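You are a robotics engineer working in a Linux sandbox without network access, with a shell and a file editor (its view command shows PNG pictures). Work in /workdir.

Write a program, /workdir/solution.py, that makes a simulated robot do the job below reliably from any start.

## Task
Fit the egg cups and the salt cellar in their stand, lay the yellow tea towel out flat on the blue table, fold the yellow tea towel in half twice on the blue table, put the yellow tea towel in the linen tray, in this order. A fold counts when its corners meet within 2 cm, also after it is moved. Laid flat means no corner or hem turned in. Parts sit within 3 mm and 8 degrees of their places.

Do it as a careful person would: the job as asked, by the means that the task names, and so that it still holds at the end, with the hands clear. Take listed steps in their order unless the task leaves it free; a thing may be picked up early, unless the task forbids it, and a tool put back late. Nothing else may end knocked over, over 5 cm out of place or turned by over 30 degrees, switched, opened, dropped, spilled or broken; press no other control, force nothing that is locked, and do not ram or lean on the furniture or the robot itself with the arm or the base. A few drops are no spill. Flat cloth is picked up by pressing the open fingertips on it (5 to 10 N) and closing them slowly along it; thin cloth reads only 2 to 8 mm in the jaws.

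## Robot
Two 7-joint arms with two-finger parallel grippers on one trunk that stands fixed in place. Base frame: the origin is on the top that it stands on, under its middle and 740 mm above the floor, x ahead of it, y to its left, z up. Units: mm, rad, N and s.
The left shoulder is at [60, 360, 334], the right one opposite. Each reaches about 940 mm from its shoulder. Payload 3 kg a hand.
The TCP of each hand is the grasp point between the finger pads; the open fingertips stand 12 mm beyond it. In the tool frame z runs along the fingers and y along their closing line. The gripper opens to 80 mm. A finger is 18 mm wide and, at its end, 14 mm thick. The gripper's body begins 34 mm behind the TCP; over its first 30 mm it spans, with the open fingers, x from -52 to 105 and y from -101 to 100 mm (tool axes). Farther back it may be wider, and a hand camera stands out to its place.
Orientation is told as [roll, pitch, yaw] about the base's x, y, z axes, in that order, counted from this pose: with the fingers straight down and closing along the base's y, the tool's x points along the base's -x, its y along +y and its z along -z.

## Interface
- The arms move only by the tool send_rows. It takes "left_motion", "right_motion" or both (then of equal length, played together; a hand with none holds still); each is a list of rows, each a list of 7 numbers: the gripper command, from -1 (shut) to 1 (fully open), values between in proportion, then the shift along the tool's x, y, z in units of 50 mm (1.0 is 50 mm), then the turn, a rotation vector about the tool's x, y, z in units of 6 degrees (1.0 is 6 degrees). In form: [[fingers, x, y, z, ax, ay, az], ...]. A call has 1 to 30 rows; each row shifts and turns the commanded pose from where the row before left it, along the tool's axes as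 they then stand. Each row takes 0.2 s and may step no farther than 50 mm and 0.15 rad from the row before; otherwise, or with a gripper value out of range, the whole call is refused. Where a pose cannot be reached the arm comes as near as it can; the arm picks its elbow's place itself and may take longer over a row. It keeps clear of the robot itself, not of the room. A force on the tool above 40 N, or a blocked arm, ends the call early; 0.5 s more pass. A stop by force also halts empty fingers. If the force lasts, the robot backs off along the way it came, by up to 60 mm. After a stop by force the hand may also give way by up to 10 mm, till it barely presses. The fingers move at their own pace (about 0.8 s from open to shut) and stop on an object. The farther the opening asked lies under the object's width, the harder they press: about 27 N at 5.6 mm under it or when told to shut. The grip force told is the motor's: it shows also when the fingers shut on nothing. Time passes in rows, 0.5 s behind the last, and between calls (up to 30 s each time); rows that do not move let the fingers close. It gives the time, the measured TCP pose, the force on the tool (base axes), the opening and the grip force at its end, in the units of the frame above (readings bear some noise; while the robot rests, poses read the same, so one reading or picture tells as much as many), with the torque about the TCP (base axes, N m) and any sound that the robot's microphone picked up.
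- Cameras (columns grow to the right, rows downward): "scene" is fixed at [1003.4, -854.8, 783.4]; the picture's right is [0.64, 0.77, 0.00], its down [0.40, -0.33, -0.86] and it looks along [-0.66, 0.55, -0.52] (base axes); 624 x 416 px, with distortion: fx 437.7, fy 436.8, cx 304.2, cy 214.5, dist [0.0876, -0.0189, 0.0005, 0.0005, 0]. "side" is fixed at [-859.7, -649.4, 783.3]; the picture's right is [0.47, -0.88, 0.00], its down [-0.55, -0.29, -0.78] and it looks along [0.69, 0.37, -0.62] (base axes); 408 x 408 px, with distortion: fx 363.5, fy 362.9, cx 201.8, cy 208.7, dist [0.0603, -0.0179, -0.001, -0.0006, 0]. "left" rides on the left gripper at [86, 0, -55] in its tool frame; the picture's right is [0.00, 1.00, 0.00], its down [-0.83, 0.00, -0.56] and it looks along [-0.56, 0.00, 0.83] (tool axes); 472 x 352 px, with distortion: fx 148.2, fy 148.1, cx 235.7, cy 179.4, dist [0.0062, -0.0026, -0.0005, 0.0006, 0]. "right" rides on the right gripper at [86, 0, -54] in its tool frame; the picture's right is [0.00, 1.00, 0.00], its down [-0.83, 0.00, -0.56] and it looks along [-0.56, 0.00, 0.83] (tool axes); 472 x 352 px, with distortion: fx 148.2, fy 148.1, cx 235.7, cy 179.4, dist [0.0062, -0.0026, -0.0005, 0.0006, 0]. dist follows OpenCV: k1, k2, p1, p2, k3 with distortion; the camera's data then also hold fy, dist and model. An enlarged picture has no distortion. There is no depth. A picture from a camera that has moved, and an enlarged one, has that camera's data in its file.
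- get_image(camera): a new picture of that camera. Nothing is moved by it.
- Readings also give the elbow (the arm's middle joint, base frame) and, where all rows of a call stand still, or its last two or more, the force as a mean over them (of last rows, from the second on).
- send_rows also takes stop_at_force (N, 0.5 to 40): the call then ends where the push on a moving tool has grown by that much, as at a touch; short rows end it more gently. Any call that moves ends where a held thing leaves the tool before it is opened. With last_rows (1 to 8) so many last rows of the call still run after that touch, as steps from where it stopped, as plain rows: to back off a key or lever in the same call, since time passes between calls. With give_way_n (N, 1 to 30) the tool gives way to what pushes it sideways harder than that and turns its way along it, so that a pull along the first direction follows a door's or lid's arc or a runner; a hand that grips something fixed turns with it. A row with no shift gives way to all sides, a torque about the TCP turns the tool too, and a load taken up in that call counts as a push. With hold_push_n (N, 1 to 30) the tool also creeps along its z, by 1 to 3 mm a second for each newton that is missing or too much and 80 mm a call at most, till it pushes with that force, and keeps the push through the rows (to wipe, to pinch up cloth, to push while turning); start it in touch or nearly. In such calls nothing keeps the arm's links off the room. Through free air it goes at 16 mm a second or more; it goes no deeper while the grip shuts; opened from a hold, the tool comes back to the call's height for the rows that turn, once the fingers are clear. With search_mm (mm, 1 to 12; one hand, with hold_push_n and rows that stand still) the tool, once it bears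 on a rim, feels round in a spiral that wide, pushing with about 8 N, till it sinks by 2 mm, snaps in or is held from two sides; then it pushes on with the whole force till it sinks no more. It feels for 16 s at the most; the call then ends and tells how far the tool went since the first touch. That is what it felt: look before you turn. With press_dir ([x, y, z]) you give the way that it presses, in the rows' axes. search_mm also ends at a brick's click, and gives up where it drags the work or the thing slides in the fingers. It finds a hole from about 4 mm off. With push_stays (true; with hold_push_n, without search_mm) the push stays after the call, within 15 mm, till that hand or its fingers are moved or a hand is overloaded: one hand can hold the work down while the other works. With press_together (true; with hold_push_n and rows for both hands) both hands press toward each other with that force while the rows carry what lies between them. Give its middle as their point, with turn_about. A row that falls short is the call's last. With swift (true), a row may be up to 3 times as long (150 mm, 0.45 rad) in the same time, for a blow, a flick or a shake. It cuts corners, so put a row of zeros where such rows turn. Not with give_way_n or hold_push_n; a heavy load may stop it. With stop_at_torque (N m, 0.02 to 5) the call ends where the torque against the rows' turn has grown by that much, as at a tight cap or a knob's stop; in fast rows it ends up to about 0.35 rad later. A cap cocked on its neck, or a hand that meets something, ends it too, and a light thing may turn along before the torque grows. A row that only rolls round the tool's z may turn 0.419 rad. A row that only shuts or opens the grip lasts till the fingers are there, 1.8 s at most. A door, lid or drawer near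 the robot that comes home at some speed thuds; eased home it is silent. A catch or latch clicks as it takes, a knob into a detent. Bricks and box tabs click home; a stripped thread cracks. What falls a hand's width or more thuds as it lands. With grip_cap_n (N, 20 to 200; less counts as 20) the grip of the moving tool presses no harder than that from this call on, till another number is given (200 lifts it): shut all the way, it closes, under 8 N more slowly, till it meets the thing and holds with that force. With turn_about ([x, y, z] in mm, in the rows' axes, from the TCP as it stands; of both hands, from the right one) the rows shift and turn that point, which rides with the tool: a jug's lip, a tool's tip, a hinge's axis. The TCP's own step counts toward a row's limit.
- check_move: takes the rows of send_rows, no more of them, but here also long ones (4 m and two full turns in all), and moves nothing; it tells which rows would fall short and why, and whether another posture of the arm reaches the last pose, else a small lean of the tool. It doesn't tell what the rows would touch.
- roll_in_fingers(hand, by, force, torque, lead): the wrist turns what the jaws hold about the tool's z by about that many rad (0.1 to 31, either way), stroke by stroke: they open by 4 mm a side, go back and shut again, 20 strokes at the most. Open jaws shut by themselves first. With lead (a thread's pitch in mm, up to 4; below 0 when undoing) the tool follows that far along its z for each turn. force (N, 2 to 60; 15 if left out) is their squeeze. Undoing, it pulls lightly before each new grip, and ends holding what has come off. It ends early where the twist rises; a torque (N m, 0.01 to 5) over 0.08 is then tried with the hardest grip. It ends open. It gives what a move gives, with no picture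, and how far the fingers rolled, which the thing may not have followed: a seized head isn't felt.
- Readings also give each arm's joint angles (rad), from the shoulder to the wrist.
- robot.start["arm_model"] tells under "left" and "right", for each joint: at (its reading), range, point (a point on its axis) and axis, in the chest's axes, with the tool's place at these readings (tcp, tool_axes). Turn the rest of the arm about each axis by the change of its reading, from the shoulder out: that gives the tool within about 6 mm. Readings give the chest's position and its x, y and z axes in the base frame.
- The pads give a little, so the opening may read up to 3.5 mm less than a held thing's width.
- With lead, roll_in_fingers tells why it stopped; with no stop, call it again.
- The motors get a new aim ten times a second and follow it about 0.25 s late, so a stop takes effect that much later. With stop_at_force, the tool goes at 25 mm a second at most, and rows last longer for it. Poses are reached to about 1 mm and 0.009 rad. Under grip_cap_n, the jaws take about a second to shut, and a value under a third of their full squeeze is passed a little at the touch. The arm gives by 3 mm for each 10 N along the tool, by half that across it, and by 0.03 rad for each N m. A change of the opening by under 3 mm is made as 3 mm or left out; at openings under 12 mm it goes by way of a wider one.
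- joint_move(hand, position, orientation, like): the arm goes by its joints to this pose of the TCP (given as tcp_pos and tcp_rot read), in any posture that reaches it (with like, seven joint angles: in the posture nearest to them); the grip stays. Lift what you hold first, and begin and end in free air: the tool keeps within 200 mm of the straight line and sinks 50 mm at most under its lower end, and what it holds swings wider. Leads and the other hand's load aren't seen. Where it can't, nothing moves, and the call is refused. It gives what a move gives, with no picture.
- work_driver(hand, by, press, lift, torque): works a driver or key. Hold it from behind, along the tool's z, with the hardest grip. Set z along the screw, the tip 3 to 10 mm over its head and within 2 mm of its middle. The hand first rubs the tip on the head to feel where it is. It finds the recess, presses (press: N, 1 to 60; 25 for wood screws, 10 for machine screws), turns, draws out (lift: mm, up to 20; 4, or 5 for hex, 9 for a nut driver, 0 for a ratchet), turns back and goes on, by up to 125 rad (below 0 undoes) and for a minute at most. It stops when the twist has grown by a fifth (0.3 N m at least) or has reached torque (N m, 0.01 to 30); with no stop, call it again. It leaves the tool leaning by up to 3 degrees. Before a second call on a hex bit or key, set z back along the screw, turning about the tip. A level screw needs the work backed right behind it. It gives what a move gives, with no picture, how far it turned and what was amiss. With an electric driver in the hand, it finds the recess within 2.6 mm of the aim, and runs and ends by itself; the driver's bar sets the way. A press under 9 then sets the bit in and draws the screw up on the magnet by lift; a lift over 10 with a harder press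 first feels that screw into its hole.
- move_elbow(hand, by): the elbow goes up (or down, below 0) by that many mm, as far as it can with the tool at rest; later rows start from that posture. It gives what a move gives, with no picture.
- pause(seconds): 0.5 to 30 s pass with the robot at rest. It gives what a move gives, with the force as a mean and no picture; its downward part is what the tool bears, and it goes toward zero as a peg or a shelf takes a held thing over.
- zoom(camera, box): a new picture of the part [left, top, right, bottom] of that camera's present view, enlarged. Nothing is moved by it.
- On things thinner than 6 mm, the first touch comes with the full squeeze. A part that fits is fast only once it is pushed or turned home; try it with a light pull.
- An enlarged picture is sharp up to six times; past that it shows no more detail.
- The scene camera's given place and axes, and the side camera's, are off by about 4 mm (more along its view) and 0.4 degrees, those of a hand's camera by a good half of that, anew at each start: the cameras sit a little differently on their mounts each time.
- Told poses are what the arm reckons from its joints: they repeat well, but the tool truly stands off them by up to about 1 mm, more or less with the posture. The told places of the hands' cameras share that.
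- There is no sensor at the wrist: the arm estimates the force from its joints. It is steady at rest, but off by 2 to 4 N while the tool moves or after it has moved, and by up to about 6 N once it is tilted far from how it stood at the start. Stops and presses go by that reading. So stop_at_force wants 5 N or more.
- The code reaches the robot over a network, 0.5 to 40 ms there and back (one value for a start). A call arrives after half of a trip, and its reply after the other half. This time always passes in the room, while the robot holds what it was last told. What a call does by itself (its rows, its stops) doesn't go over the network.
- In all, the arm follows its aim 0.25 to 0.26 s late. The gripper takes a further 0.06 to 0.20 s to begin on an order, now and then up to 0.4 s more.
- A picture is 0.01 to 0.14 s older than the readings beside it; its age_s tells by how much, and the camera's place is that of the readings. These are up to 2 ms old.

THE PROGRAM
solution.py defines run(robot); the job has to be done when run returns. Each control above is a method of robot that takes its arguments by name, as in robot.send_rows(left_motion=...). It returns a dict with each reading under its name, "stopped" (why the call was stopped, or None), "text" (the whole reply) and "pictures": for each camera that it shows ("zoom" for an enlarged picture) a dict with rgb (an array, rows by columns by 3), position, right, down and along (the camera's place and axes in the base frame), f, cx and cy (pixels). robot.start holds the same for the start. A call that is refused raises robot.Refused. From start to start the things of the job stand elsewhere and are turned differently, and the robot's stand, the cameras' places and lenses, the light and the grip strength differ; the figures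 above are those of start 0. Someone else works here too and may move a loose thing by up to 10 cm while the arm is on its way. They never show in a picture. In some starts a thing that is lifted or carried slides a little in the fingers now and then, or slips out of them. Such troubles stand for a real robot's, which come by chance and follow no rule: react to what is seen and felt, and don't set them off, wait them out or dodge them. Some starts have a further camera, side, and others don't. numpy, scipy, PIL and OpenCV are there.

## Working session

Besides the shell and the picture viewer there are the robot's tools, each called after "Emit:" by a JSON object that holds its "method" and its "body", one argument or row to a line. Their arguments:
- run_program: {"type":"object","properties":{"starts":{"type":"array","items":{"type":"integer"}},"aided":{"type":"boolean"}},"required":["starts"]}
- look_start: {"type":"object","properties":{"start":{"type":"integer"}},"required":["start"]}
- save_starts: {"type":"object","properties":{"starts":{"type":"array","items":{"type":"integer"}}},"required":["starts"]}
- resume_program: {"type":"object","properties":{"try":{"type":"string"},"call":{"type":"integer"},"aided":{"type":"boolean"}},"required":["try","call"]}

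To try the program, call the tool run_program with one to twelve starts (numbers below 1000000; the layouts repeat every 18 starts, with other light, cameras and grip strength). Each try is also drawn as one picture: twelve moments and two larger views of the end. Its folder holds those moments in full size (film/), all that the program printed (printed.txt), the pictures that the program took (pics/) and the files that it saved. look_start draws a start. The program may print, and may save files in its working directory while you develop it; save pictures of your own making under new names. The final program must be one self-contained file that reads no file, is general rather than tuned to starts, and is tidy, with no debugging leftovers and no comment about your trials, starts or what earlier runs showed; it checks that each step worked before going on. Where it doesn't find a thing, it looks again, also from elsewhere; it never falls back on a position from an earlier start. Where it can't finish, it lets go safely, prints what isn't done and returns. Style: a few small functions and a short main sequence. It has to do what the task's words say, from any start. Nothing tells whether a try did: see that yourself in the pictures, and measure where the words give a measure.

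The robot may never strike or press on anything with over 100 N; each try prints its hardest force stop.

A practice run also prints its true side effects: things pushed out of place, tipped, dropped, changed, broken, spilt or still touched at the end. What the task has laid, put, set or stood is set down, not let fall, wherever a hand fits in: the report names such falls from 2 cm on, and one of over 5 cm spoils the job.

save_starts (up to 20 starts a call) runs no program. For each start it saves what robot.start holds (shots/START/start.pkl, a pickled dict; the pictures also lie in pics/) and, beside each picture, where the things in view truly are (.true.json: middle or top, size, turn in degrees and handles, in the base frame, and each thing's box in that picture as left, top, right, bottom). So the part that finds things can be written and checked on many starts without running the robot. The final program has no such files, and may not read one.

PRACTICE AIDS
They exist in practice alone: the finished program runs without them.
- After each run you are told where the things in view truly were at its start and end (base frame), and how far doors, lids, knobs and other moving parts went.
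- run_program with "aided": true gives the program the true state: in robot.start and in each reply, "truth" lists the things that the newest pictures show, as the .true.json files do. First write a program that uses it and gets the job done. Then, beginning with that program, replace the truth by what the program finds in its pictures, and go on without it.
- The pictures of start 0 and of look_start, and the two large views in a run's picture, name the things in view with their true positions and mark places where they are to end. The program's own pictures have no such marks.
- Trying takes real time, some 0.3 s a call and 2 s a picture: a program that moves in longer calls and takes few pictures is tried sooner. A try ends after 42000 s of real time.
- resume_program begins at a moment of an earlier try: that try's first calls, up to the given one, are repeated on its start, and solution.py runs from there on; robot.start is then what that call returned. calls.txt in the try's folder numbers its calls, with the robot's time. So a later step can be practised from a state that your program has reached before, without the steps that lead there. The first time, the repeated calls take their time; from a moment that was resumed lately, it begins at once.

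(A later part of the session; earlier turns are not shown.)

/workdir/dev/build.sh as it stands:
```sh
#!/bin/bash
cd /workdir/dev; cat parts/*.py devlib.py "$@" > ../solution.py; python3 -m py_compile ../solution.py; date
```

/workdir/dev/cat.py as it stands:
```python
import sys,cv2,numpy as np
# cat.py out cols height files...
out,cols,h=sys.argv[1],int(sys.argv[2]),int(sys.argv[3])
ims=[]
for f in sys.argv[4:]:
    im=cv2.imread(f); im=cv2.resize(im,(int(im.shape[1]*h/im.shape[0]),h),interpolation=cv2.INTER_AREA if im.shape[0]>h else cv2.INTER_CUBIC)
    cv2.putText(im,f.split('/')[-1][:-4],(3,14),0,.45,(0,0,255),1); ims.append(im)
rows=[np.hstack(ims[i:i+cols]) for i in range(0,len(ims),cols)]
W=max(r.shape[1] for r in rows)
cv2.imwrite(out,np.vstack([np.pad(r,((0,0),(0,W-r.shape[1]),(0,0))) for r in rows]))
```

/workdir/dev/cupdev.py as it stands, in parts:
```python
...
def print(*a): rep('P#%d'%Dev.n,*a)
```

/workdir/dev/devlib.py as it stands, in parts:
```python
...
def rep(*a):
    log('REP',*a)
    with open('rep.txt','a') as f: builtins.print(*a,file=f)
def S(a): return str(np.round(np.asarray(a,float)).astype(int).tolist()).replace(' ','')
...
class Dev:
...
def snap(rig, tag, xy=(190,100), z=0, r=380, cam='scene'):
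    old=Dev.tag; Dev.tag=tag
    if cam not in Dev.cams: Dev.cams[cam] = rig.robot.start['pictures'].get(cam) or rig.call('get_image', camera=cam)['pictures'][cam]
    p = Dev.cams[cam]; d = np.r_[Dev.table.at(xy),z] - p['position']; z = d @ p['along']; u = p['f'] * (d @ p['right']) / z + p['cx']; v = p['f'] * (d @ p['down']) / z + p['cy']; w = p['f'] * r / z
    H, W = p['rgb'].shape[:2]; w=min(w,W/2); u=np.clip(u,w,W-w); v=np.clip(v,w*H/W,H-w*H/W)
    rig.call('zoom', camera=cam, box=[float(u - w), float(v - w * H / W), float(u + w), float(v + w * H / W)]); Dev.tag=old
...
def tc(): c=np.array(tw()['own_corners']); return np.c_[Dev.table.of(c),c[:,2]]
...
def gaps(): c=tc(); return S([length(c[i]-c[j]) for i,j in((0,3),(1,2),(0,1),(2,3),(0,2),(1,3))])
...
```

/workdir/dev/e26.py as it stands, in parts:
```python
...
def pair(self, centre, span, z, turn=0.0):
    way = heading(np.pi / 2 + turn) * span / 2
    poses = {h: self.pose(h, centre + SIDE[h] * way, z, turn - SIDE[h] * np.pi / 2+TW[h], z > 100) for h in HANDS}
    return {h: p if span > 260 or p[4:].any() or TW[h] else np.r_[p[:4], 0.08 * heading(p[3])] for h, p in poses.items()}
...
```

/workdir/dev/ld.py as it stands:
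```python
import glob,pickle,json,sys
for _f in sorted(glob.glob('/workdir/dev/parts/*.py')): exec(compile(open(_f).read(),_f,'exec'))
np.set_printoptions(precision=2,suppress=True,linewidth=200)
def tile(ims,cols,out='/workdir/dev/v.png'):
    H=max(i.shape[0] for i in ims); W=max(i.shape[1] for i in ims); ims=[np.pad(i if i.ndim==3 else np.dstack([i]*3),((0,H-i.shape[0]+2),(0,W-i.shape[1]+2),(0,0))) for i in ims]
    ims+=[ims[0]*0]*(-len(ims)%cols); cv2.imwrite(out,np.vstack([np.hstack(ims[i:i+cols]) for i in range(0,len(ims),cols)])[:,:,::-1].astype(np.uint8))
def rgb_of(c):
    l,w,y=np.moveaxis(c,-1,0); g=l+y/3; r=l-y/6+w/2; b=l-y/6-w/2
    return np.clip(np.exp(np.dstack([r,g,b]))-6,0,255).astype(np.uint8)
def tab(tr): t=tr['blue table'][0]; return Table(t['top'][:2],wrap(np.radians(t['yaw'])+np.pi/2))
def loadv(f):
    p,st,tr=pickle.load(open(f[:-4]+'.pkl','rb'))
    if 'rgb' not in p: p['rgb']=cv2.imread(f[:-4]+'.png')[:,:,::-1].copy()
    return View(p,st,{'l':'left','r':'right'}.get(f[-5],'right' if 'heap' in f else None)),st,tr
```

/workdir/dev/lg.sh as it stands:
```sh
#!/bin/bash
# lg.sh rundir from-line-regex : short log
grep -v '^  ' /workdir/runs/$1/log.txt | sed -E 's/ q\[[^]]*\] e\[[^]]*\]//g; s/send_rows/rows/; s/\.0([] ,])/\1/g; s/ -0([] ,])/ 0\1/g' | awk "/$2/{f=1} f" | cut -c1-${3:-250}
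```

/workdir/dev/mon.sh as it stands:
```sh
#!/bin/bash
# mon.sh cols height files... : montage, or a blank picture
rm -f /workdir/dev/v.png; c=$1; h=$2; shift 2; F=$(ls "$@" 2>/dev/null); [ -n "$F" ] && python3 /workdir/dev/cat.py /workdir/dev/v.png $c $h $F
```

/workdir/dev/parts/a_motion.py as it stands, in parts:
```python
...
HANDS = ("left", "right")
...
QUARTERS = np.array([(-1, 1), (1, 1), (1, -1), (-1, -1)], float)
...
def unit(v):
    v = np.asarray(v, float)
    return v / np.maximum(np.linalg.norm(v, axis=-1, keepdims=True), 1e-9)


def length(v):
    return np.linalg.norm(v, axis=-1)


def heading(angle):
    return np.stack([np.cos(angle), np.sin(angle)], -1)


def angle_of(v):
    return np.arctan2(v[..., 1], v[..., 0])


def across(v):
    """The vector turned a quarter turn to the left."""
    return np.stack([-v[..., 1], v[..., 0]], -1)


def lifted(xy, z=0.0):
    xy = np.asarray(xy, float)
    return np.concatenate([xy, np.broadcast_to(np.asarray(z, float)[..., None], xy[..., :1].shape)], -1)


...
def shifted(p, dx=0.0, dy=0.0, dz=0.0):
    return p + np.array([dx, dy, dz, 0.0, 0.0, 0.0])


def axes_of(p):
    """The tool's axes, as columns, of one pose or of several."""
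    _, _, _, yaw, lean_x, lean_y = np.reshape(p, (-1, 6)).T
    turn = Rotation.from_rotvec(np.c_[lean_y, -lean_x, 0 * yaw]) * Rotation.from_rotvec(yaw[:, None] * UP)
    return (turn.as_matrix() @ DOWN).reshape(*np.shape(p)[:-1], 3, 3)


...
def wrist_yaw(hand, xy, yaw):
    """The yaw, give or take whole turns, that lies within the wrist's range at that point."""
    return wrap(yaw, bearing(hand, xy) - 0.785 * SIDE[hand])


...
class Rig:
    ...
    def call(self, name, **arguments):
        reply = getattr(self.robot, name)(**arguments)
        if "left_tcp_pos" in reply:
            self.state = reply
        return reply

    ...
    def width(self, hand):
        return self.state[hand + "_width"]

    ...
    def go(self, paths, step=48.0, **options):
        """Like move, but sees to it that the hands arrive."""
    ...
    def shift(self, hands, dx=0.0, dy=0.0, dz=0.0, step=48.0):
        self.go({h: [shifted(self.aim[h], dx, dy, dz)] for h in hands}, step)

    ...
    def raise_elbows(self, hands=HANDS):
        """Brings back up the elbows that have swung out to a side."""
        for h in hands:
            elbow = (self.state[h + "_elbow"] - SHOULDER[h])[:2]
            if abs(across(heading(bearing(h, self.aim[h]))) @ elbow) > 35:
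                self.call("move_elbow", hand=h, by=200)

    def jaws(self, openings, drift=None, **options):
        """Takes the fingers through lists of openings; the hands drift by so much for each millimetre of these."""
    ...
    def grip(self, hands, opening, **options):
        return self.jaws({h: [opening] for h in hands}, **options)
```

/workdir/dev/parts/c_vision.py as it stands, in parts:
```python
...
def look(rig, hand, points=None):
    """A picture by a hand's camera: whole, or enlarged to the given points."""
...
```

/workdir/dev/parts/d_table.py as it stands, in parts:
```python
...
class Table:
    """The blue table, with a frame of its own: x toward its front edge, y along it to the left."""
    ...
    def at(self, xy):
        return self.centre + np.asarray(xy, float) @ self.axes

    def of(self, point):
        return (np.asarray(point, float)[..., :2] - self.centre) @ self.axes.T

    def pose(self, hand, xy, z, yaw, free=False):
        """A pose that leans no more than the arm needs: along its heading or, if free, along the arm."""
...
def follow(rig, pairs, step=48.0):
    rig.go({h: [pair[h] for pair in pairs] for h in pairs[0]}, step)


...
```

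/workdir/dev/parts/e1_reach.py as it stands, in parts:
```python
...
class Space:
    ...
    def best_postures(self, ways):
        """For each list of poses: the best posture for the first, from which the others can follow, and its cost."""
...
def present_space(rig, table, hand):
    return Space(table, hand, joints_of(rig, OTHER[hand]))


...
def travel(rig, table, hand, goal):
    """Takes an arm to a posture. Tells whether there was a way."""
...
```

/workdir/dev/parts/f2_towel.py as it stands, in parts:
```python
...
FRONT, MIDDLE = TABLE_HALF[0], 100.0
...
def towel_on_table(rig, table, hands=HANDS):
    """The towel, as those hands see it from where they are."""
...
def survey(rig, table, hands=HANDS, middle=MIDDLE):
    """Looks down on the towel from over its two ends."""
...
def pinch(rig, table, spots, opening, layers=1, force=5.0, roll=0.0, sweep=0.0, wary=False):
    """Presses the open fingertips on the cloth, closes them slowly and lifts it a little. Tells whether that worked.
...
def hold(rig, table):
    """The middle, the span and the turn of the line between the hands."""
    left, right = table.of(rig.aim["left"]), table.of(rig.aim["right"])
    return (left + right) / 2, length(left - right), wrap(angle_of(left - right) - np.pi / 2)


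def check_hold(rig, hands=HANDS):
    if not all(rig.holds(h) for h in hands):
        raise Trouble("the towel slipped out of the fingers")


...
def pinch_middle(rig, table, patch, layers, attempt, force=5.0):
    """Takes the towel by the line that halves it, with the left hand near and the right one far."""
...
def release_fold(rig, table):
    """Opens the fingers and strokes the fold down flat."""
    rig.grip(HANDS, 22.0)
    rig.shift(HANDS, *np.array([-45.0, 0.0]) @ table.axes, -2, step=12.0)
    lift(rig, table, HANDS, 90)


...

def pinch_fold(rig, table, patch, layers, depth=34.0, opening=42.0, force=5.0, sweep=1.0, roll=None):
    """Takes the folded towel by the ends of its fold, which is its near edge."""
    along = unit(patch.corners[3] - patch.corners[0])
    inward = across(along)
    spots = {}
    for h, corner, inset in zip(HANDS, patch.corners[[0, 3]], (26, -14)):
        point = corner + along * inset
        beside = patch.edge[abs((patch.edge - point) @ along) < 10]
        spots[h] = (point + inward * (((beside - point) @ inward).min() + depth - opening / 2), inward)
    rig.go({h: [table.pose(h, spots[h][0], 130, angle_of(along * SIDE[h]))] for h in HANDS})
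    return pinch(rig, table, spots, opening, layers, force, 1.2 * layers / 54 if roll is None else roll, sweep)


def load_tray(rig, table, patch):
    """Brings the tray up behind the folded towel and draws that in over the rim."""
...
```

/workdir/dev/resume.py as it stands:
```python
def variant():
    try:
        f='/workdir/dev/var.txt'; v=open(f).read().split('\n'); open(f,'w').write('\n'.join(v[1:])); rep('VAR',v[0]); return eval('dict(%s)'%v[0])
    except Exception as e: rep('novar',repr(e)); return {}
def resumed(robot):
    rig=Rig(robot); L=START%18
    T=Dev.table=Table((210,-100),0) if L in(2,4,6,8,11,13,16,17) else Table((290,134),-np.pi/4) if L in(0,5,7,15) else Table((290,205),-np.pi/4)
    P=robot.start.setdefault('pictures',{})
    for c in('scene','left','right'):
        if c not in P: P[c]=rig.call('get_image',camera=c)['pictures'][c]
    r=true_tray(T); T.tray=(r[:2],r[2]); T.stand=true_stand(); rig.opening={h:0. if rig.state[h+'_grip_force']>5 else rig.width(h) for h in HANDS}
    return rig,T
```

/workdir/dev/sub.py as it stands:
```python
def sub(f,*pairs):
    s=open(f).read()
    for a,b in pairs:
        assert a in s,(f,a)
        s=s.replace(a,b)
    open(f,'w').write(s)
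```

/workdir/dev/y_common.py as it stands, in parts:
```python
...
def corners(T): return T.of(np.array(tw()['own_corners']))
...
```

View /workdir/dev/v.png

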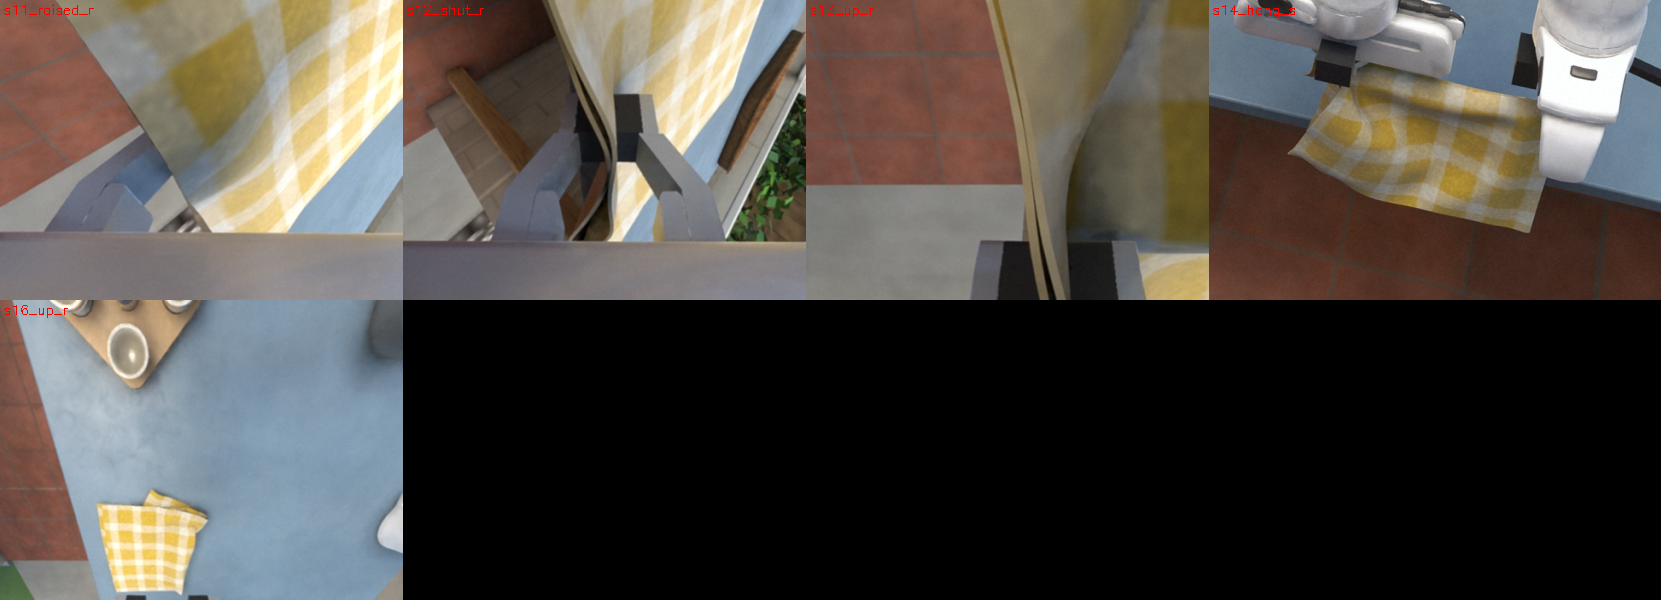

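```bash
cd /workdir/dev; cat > e27.py <<'E'
def edge_pose(table, xy, z, turn, roll, opening=0.0):
    p = pose(table.at(xy), z, wrist_yaw("right", table.at(xy), turn + table.angle), roll * heading(np.pi / 2 + turn + table.angle))
    return shifted(p, *axes_of(p) @ [0.0, opening / 2, -12.0])
def edge_pair(table, centre, span, z, turn=0.0):
    tips = centre - heading(np.pi / 2 + turn) * span / 2
    return {**table.pair(centre, span, z, turn), "right": edge_pose(table, tips, z - 12+V.get('dz',0)*min(1,(z-22)/50), turn, min(V.get('roll',.9), 0.3 + (z - 22) / 80))}
def lay_hanging(rig, table, pair, centre, span, turn, drop, y, end, out=50, low=None):
    follow(rig, [pair(centre, span + 2, z, turn) for z in (drop / 2, drop + 45)])
    rig.raise_elbows()
    out = np.array([FRONT + out, y]); low=low or drop*.5
    follow(rig, [pair(centre + (out - centre) * k * k, span + 2, drop + 45, turn * (1 - k)) for k in np.linspace(0, 1, 7)[1:]], 40.0)
    rig.raise_elbows()
    check_hold(rig); snap(rig,'hang',out,drop/2,drop*1.3); rep('hang',S(tc()),[rig.width(h) for h in HANDS])
    follow(rig, [pair(np.array([x,y]), span + 2, z) for x,z in [(out[0], low*1.1), (FRONT - 10, low*.9), (end + 70, 55), (end + 20, 30), (end, 22)]], step=28.0)
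    check_hold(rig); snap(rig,'laid',(end+drop/2,y),0,drop*1.2); rep('laid',gaps(),S(tc()))
def fold1(rig,T,patch,V):
    assert pinch_middle(rig,T,patch,1,0)
    lay_hanging(rig,T,T.pair,*hold(rig,T),252,20.,FRONT+V.get('over',33)-238); release_fold(rig,T); patch=survey(rig,T,middle=20.); rep('GAPS1',gaps(),S(tc()))
    return patch
def fold2(rig,T,patch,V):
    near, far = patch.corners[[0, 3]].mean(0), patch.corners[[1, 2]].mean(0); way = unit(far - near); phi=V.get('phi',.8)
    y=far[1]+V.get('dy',0); qx=V.get('qx',10); near=near+way*V.get('ln',13)
    follow(rig, [edge_pair(T,(near + far) / 2, 250, 200, turn) for turn in (0.4, 0.8, 1.2, 1.57)])
    def Q(x,z,w=80.): return edge_pose(T,(FRONT+x,y),z,np.pi/2,phi,w)
    rig.opening['right']=80.
    rig.go({'right':[Q(85,15)]}); rig.raise_elbows(['right']); rig.go({'right':[Q(50,-38),Q(qx,-38)]},step=15.)
    rig.go({'right':[Q(qx,5)]},step=6.); g=Q(qx,5,0)
    W=np.array([80,70,60,50,40,30,20,12,0,0.]); rig.call('send_rows',right_motion=[[w/40-1,*((Q(qx,5,w)-Q(qx,5,v))[:3]@axes_of(g)/50).tolist(),0,0,0] for v,w in zip(W,W[1:])]); rig.aim['right']=g; rig.opening['right']=0.
    rep('face',rig.width('right'))
    pinch(rig,T,{'left':(near,across(way))},V.get('lo',58.),2)
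    tip=np.array([FRONT+qx,y]); near=T.of(rig.aim['left'])
    lay_hanging(rig,T,lambda *a: edge_pair(T,*a),(near+tip)/2,length(near-tip),angle_of(near-tip)%(2*np.pi)-np.pi/2,175,100.,FRONT-185,V.get('out',90),V.get('low',75))
    release_fold(rig,T); patch=survey(rig,T); rep('GAPS2',gaps(),S(tc())); snap(rig,'f2',(280,100),0,200); return patch
@guarded
def run(robot):
    global V
    V=variant(); rig,T=resumed(robot); patch=towel_on_table(rig,T)
    if V.get('f1'): patch=fold1(rig,T,patch,V)
    patch=fold2(rig,T,patch,V)
    if V.get('tray') and max(eval(gaps()))<35: load_tray(rig,T,patch)
E
python3 - <<'E'
exec(open('/workdir/dev/ld.py').read())
T=Table((210,-100),0); p=pose((0,0),0,np.pi/2,.8*heading(np.pi)); print(axes_of(p))
E
./build.sh cupdev.py clothdev.py resume.py e27.py; printf 'f1=1,tray=1\n' > var.txt
```

```text
[[-0.   -0.7  -0.72]
 [-1.    0.    0.  ]
 [-0.    0.72 -0.7 ]]
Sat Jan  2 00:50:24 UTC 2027
```

Emit:
{"method": "resume_program", "body": {
  "try": "029_start115",
  "call": 309,
  "aided": true
}}

```text
start 115: the program ran to its end; ended at 586 s after 44 calls; force stops 1, the hardest at 58 N; side effects: drying towel is still touched; picture: runs/038_start115/film.png
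truly, at the start (base frame, mm): egg cup stand middle [238.0, -251.0, 8.0], turned -89.0 degrees; banded egg cup middle [-16.0, -155.0, 26.0], turned 48.0 degrees; banded egg cup middle [132.0, -134.0, 26.0], turned 50.0 degrees; banded egg cup middle [337.0, -92.0, 26.0], turned -60.0 degrees; banded egg cup middle [78.0, -209.0, 26.0], turned -65.0 degrees; blue salt cellar middle [414.0, -118.0, 35.0], turned 86.0 degrees; yellow tea towel middle [-417.0, -422.0, 23.0], its own corners [[-261.0, -449.0, 1.0], [-377.0, -443.0, 1.0], [-454.0, -329.0, 24.0], [-500.0, -543.0, 1.0]], 25% lying open; linen tray inside top [625.0, 361.0, 5.0], turned -117.0 degrees
truly, at the end (base frame, mm): egg cup stand middle [241.0, -248.0, 8.0], turned -89.0 degrees; banded egg cup middle [279.0, -207.0, 34.0], turned 3.0 degrees; banded egg cup middle [202.0, -289.0, 34.0], turned 171.0 degrees; banded egg cup middle [281.0, -288.0, 34.0], turned -150.0 degrees; banded egg cup middle [199.0, -208.0, 34.0], turned -50.0 degrees; blue salt cellar middle [241.0, -248.0, 43.0], turned 116.0 degrees; yellow tea towel middle [606.0, -44.0, 3.0], its own corners [[540.0, -164.0, -39.0], [562.0, -144.0, -85.0], [577.0, -147.0, -79.0], [540.0, -163.0, -30.0]], 19% lying open; blue table top [290.0, 134.0, 0.0], turned -135.0 degrees; linen tray inside top [513.0, 547.0, 5.0], turned -138.0 degrees
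```

```bash
cd /workdir/dev; R=../runs/038_start115; cat $R/rep.txt; ./mon.sh 4 300 $R/s1*_{hang,laid,f2}_s.png $R/s*_loaded_s.png
```

```text
VAR f1=1,tray=1
!58 N  #10 pinch_middle
pinch pinch_middle l3.0 r2.6
hang [[438,-154,43],[448,194,43],[465,189,48],[443,-157,49]] [3.0, 2.6]
laid [9,13,353,349,349,354] [[400,-160,-15],[400,193,-13],[404,189,-2],[404,-161,-7]]
sv #25 0.5 top 23 [9,354,6,353] A0.49 [231,350] mis13 err [240,4,29,252]
GAPS1 [9,6,354,353,352,355] [[401,-136,-13],[371,216,1],[368,214,6],[404,-137,-5]]
face 2.6
pinch  l3.3
hang [[431,-37,63],[458,-34,52],[483,-30,56],[431,-35,70]] [3.0, 2.6]
EXC #44 Trouble('a hand cannot get to its place') ['fold2', 'lay_hanging', 'follow', 'go']
```

View /workdir/dev/v.png

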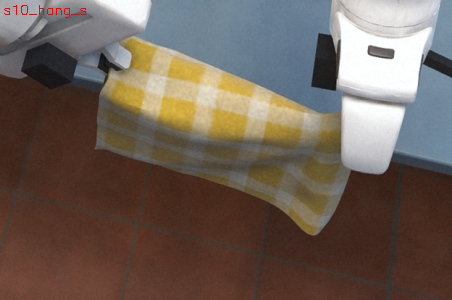

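```bash
cd /workdir/dev; ./lg.sh 038_start115 '^#9 ' 260 | grep '^#' | sed -n '1,3p;9,14p;30,40p'; grep '^#42' ../runs/038_start115/log.txt | cut -c1-600
```

```text
#9 rows t 511.2 l [41 103.5 15.8 0.2 -0.2 0.1] F[1,-2,1] w57.8/0 r [353.5 104.2 15.2 180 -0.1 -0.1] F[0,-1,0] w57.4/0.1 
#10 rows t 514.9 l [40.6 103.2 15 0.1 -0.2 0.1] F[0,-2,0] w31.0/0.1 r [353.7 104.9 13.3 180.5 0.2 0.1] F[0,1,0] w31.7/0 stopped in row 11 (left hand): the force on the tool passed its limit at 58 N (the reading
#11 rows t 523.6 l [41.4 103.1 14.2 0.2 0 0.1] F[1,-1,5] w3.0/5.9 r [354.4 105.5 13.1 180.4 0.3 0.3] F[0,0,5] w3.0/6.6 
#17 rows t 535.1 l [169.4 176.5 21.3 -90.1 0.1 0] F[2,-3,-2] w3.0/4.8 r [169.6 -138 20.3 90.1 0.2 -0.2] F[0,0,-1] w2.6/6.8 
#18 s07_laid_s
#19 rows t 536.2 l [169.7 176.5 21.4 -90.1 0 0] F[2,-2,-2] w21.8/0 r [169.8 -138.2 20.4 90.1 -0.1 -0.3] F[-1,-1,-1] w21.8/0 
#20 rows t 537.6 l [124.6 176.9 19.6 -90.1 0.1 0] F[3,-2,0] w21.8/0.6 r [124.9 -138.2 18.3 90.1 -0.1 -0.3] F[-1,-1,0] w21.8/0.1 
#21 rows t 538.5 l [124.5 176.7 89.7 -90.1 0.1 0] F[3,-2,-2] w21.8/0 r [125.5 -137.8 89.1 90.1 -0.2 -0.1] F[0,-2,-1] w21.8/0 
#22 rows t 539.3 l [125 177.8 129.3 -90.1 0 0] F[3,-2,-1] w21.8/0.1 r [125.3 -138 128.9 90.1 -0.2 -0.2] F[-1,0,-1] w21.8/0.1 
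#38 move_elbo t 575.3 r [394.8 42 213.3 96.5 -51.3 -5.9] F[-2,2,2] w2.6/30.8 
#39 rows t 579.4 l [465.9 215.7 217.5 -90.2 16.4 4.7] F[1,-1,0] w3.0/3.9 r [463.9 -26.1 213.3 -0.2 -0.1 51.1] F[0,0,0] w2.6/30.8 
#40 move_elbo t 580.5 r [464.1 -26.2 212.9 -0.1 -0.2 51.1] F[1,0,0] w2.6/31.3 
#41 s10_hang_s
#42 rows t 583.5 l [312.5 217 59 -90.1 -0.1 -4.3] F[2,-2,0] w3.0/4.7 r [328.9 -27.3 58 0.3 -0.7 46.4] F[1,0,2] w2.6/30.5 
#43 rows t 584.2 l [292.5 216.5 53.7 -90.1 -0.2 -4.3] F[3,-2,-2] w3.0/4.5 r [327.5 -27.8 57.9 0.1 -1.1 45.9] F[1,1,1] w2.6/31.5 
#44 rows t 585.7 l [275.3 217.5 48.2 -90.1 -0.2 -4.4] F[3,-4,-2] w3.0/4.3 r [325 -27.6 57.6 0.7 -1.3 45.5] F[1,0,1] w2.6/31 
#42 send_rows t 583.5 l [312.5 217.0 59.0 -90.1 -0.1 -4.3] F[2,-2,0] w3.0/4.7 q[0.29,0.77,0.17,1.67,-0.07,0.74,-1.89] e[323,268,505] r [328.9 -27.3 58.0 0.3 -0.7 46.4] F[1,0,2] w2.6/30.5 q[2.86,-0.55,-2.46,2.33,2.85,0.34,-1.86] e[285,-372,571] 
```

```bash
cd /workdir/dev; grep -E '^#(2[6-9]|3[0-9]|40) ' ../runs/038_start115/log.txt | sed -E 's/ l \[.*\] r / r /; s/F\[[^]]*\]//; s/\.0([] ,])/\1/g' | cut -c1-170
```

```text
#26 send_rows t 547.7 r [395.6 27.4 193 90 -51.6 -0.3]  w21.8/0 q[2.47,-0.93,-2.06,1.75,0.01,1.3,-0.43] e[322,-476,492] 
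#27 send_rows t 549.8 r [439.7 39.8 50.7 89.9 -46.1 -0.2]  w79.9/0.1 q[2.64,-1.14,-2.28,1.57,-0.14,1.19,-0.52] e[361,-454,418] 
#28 move_elbo t 551 r [440.2 40 50 89.9 -46.1 -0.2]  w79.9/0.1 q[2.84,-0.98,-2.55,1.57,0.17,1.2,-0.7] e[361,-404,453] 
#29 send_rows t 553.1 r [364.3 39.2 -2.9 89.8 -46 -0.3]  w79.9/0 q[2.66,-1.2,-2.28,1.72,-0.2,0.99,-0.46] e[368,-449,398] 
#30 send_rows t 555.2 r [365.1 39.2 40.5 89.9 -46.1 -0.2]  w79.9/0.1 q[2.62,-1.13,-2.22,1.77,-0.18,1.02,-0.43] e[359,-457,423] 
#31 send_rows t 557.6 r [392 40.3 14.5 90.1 -46.1 -0.1]  w2.6/30.7 q[2.63,-1.2,-2.25,1.67,-0.21,1.06,-0.47] e[365,-457,400] 
#32 send_rows t 558.7 l [153.1 14.4 101 6.4 -0.2 -0.1]  w57.8/0.2 q[0.58,0.24,0.15,2.48,-0.08,0.44,0.13] e[181,265,622] 
#33 send_rows t 559.9 l [152.6 14.6 40.9 6.4 -0.3 -0.1]  w57.8/0 q[0.62,0.41,0.11,2.45,-0.14,0.3,0.18] e[218,237,592] 
#34 send_rows t 561.4 l [152.9 14.4 16.2 6.4 -0.2 -0.1]  w57.8/0.1 q[0.63,0.48,0.09,2.43,-0.16,0.25,0.19] e[232,225,577] 
#35 send_rows t 570.6 l [153 14.6 14.5 6.5 0.1 -0.2]  w3.3/4.8 q[0.63,0.48,0.09,2.43,-0.16,0.24,0.19] e[233,224,576] 
#36 send_rows t 571.7 l [152.7 14.3 53 6.4 0 -0.2]  w3.3/4.8 q[0.6,0.37,0.13,2.46,-0.13,0.32,0.17] e[211,244,599] 
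#37 send_rows t 574 r [395.3 41.2 212.8 96.1 -51.3 -5.5]  w2.6/31.8 q[2.53,-0.99,-2.03,1.61,-0.06,1.45,-0.42] e[335,-463,477] 
#38 move_elbo t 575.3 r [394.8 42 213.3 96.5 -51.3 -5.9]  w2.6/30.8 q[2.76,-0.76,-2.38,1.6,0.25,1.48,-0.63] e[323,-405,522] 
#39 send_rows t 579.4 r [463.9 -26.1 213.3 -0.2 -0.1 51.1]  w2.6/30.8 q[2.26,-0.29,-1.96,2.33,1.9,0.21,-0.87] e[195,-405,628] 
#40 move_elbo t 580.5 r [464.1 -26.2 212.9 -0.1 -0.2 51.1]  w2.6/31.3 q[2.41,-0.21,-2.13,2.34,1.9,0.29,-0.81] e[188,-380,634] 
```

```bash
cd /workdir/dev; python3 - <<'E'
from sub import sub
sub('e27.py',("""    follow(rig, [edge_pair(T,(near + far) / 2, 250, 200, turn) for turn in (0.4, 0.8, 1.2, 1.57)])
""",""),("rig.go({'right':[Q(85,15)]}); rig.raise_elbows(['right']); rig.go","""J,c=present_space(rig,T,'right').best_postures(Q(30,90)[None,None]); assert travel(rig,T,'right',J[0]); rig.go({'right':[Q(85,15)],'left':[T.pose('left',near,200,0.)]}); rig.go"""),
("V.get('roll',.9)","V.get('roll',.7)"),("175,100.,FRONT-185,V.get('out',90)","175,110.,FRONT-185,V.get('out',70)"),("middle=20.","middle=60."))
sub('parts/f2_towel.py',("""    rig.shift(HANDS, *np.array([-45.0, 0.0]) @ table.axes, -2, step=12.0)
""","""    rig.shift(HANDS, *np.array([-36.0, 0.0]) @ table.axes, 14, step=10.0)
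"""))
E
./build.sh cupdev.py clothdev.py resume.py e27.py; printf 'f1=1,tray=1\n' > var.txt
```

```text
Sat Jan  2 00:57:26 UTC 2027
```

Emit:
{"method": "resume_program", "body": {
  "try": "029_start115",
  "call": 309,
  "aided": true
}}

```text
start 115: the program ran to its end; ended at 583 s after 47 calls; force stops 2, the hardest at 60 N; side effects: drying towel is still touched; picture: runs/039_start115/film.png
truly, at the start (base frame, mm): egg cup stand middle [238.0, -251.0, 8.0], turned -89.0 degrees; banded egg cup middle [-16.0, -155.0, 26.0], turned 48.0 degrees; banded egg cup middle [132.0, -134.0, 26.0], turned 50.0 degrees; banded egg cup middle [337.0, -92.0, 26.0], turned -60.0 degrees; banded egg cup middle [78.0, -209.0, 26.0], turned -65.0 degrees; blue salt cellar middle [414.0, -118.0, 35.0], turned 86.0 degrees; yellow tea towel middle [-417.0, -422.0, 23.0], its own corners [[-261.0, -449.0, 1.0], [-377.0, -443.0, 1.0], [-454.0, -329.0, 24.0], [-500.0, -543.0, 1.0]], 25% lying open; linen tray inside top [625.0, 361.0, 5.0], turned -117.0 degrees
truly, at the end (base frame, mm): egg cup stand middle [241.0, -248.0, 8.0], turned -89.0 degrees; banded egg cup middle [279.0, -207.0, 34.0], turned 3.0 degrees; banded egg cup middle [202.0, -289.0, 34.0], turned 171.0 degrees; banded egg cup middle [281.0, -288.0, 34.0], turned -150.0 degrees; banded egg cup middle [199.0, -208.0, 34.0], turned -50.0 degrees; blue salt cellar middle [241.0, -248.0, 43.0], turned 116.0 degrees; yellow tea towel middle [502.0, 25.0, 12.0], its own corners [[414.0, -96.0, 2.0], [464.0, -123.0, 1.0], [463.0, -119.0, 5.0], [416.0, -93.0, 1.0]], 27% lying open; blue table top [290.0, 134.0, 0.0], turned -135.0 degrees; linen tray inside top [513.0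, 547.0, 5.0], turned -138.0 degrees; linen tray middle [513.0, 547.0, 15.0], turned 42.0 degrees
```

```bash
cd /workdir/dev; R=../runs/039_start115; cat $R/rep.txt; ./mon.sh 4 300 $R/s1*_{hang,laid,f2}_s.png $R/s*_loaded_s.png
```

```text
VAR f1=1,tray=1
!50 N  #10 pinch_middle
!60 N  #11 pinch_middle
pinch pinch_middle l2.6 r2.3
hang [[433,-153,41],[440,197,45],[452,190,47],[438,-156,47]] [2.6, 2.3]
laid [19,12,353,348,347,354] [[398,-162,-14],[399,191,-16],[404,185,-7],[406,-163,3]]
sv #26 0.49 top 12 [19,353,11,348] A0.45 [222,353] mis5 err [247,27,26,250]
GAPS1 [19,11,353,348,347,354] [[398,-162,-14],[399,191,-16],[404,185,-8],[406,-163,3]]
face 2.6
pinch  l4.3
hang [[417,-42,78],[424,-35,70],[448,-42,88],[417,-37,76]] [4.0, 2.6]
laid [5,5,69,65,66,69] [[290,-57,2],[354,-30,1],[349,-28,4],[288,-52,1]]
EXC #47 Trouble('a hand cannot get to its place') ['fold2', 'g', 'release_fold', 'lift', 'go']
```

View /workdir/dev/v.png

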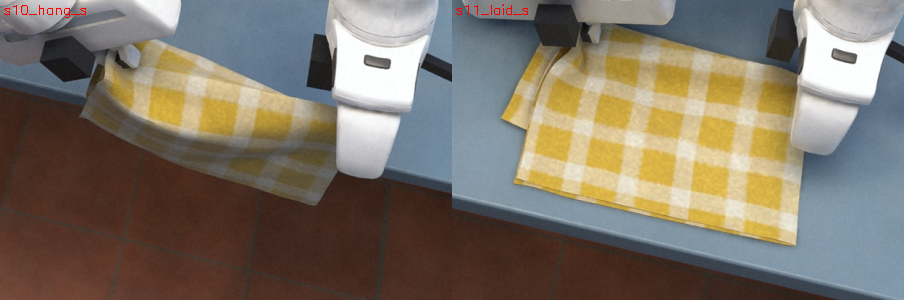

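```bash
cd /workdir/dev; python3 - <<'E'
from sub import sub
s=open('e27.py').read(); a=s.index("    tip=np.array([FRONT+qx,y])"); b=s.index("    release_fold(rig,T); patch=survey(rig,T); rep('GAPS2'")
s=s[:a]+"""    H=V.get('H',52); inw=np.r_[-35*T.axes[0],0,0,0,0]; L=rig.aim['left']
    rig.go({'right':[Q(qx-8,H,0),Q(qx-35,H,0),Q(qx-35,H-14,0)],'left':[L+inw*.2,L+inw,shifted(L+inw,dz=-6)]},step=12.); snap(rig,'tent',(330,y),20,130)
    rig.grip(['right'],24.); A=rig.aim['right']; rig.go({'right':[shifted(A,*(50*T.axes[0]),8)]},step=15.); snap(rig,'ruck',(330,y),20,130)
    near=T.of(rig.aim['left']); tip=near+V.get('span',222)*unit(np.array([FRONT+qx-35,y])-near); rig.opening['right']=80.
    rig.go({'right':[Q(30,90,0),T.pose('right',tip,110,np.pi)]}); Dev.tag='ruck'; look(rig,'right',lifted(T.at(tip+QUARTERS*70),15))
    rig.go({'right':[T.pose('right',tip,V.get('z',22),np.pi)]},step=20.); rig.jaws({'right':[70,60,50,40,30,20,12,0,0]}); rep('ruck',rig.width('right')); look(rig,'right',lifted(T.at(tip+QUARTERS*50),15))
    rig.go({'right':[shifted(rig.aim['right'],dz=25)]})
    lay_hanging(rig,T,T.pair,*hold(rig,T),175,100.,FRONT-185,V.get('out',60),V.get('low',80))
"""+s[b:]
s=s.replace("load_tray(rig,T,patch)","load_tray(rig,T,patch)")
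open('e27.py','w').write(s)
sub('parts/f2_towel.py',("force=5.0, sweep=1.0, roll=None","force=5.0, sweep=-1.0, roll=None"))
E
./build.sh cupdev.py clothdev.py resume.py e27.py; printf 'f1=1,tray=1\n' > var.txt
```

```text
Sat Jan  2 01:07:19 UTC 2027
```

Emit:
{"method": "resume_program", "body": {
  "try": "029_start115",
  "call": 309,
  "aided": true
}}

```text
start 115: the program ran to its end; ended at 595 s after 60 calls; force stops 2, the hardest at 60 N; side effects: none; picture: runs/040_start115/film.png
truly, at the start (base frame, mm): egg cup stand middle [238.0, -251.0, 8.0], turned -89.0 degrees; banded egg cup middle [-16.0, -155.0, 26.0], turned 48.0 degrees; banded egg cup middle [132.0, -134.0, 26.0], turned 50.0 degrees; banded egg cup middle [337.0, -92.0, 26.0], turned -60.0 degrees; banded egg cup middle [78.0, -209.0, 26.0], turned -65.0 degrees; blue salt cellar middle [414.0, -118.0, 35.0], turned 86.0 degrees; yellow tea towel middle [-417.0, -422.0, 23.0], its own corners [[-261.0, -449.0, 1.0], [-377.0, -443.0, 1.0], [-454.0, -329.0, 24.0], [-500.0, -543.0, 1.0]], 25% lying open; linen tray inside top [625.0, 361.0, 5.0], turned -117.0 degrees
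truly, at the end (base frame, mm): egg cup stand middle [241.0, -248.0, 8.0], turned -89.0 degrees; banded egg cup middle [279.0, -207.0, 34.0], turned 3.0 degrees; banded egg cup middle [202.0, -289.0, 34.0], turned 171.0 degrees; banded egg cup middle [281.0, -288.0, 34.0], turned -150.0 degrees; banded egg cup middle [199.0, -208.0, 34.0], turned -50.0 degrees; blue salt cellar middle [241.0, -248.0, 43.0], turned 116.0 degrees; yellow tea towel middle [525.0, 12.0, 4.0], its own corners [[486.0, -131.0, 2.0], [463.0, -121.0, 4.0], [504.0, -136.0, 5.0], [484.0, -127.0, 1.0]], 26% lying open; blue table top [290.0, 134.0, 0.0], turned -135.0 degrees; linen tray inside top [513.0, 547.0, 5.0], turned -138.0 degrees
```

```bash
cd /workdir/dev; R=../runs/040_start115; cat $R/rep.txt; ./mon.sh 4 280 $R/s*_{tent,ruck}_s.png $R/s1[0-4]_ruck_r.png $R/s1*_{hang,laid,f2}_s.png $R/s*_loaded_s.png
```

```text
VAR f1=1,tray=1
!50 N  #10 pinch_middle
!60 N  #11 pinch_middle
pinch pinch_middle l2.6 r2.3
hang [[436,-153,41],[447,195,45],[465,190,49],[441,-158,47]] [2.6, 2.3]
laid [16,13,353,348,348,353] [[400,-163,-12],[402,190,-15],[407,185,-4],[405,-163,3]]
sv #26 0.49 top 8 [19,352,12,348] A0.45 [222,355] mis3 err [247,27,25,249]
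GAPS1 [19,12,352,348,347,353] [[397,-163,-14],[399,190,-17],[405,185,-8],[405,-163,3]]
face 2.6
pinch  l3.3
ruck 14.2
hang [[439,-46,62],[450,-49,81],[448,-31,50],[431,-42,66]] [3.0, 9.6]
laid [4,44,25,22,19,22] [[325,-49,2],[303,-59,4],[342,-41,5],[322,-49,1]]
sv #59 0.26 top 22 [5,25,44,22] A0.27 [170,249] mis4 err [300,254,2,141]
GAPS2 [5,44,25,22,19,22] [[326,-49,2],[303,-58,4],[342,-40,5],[322,-47,1]]
```

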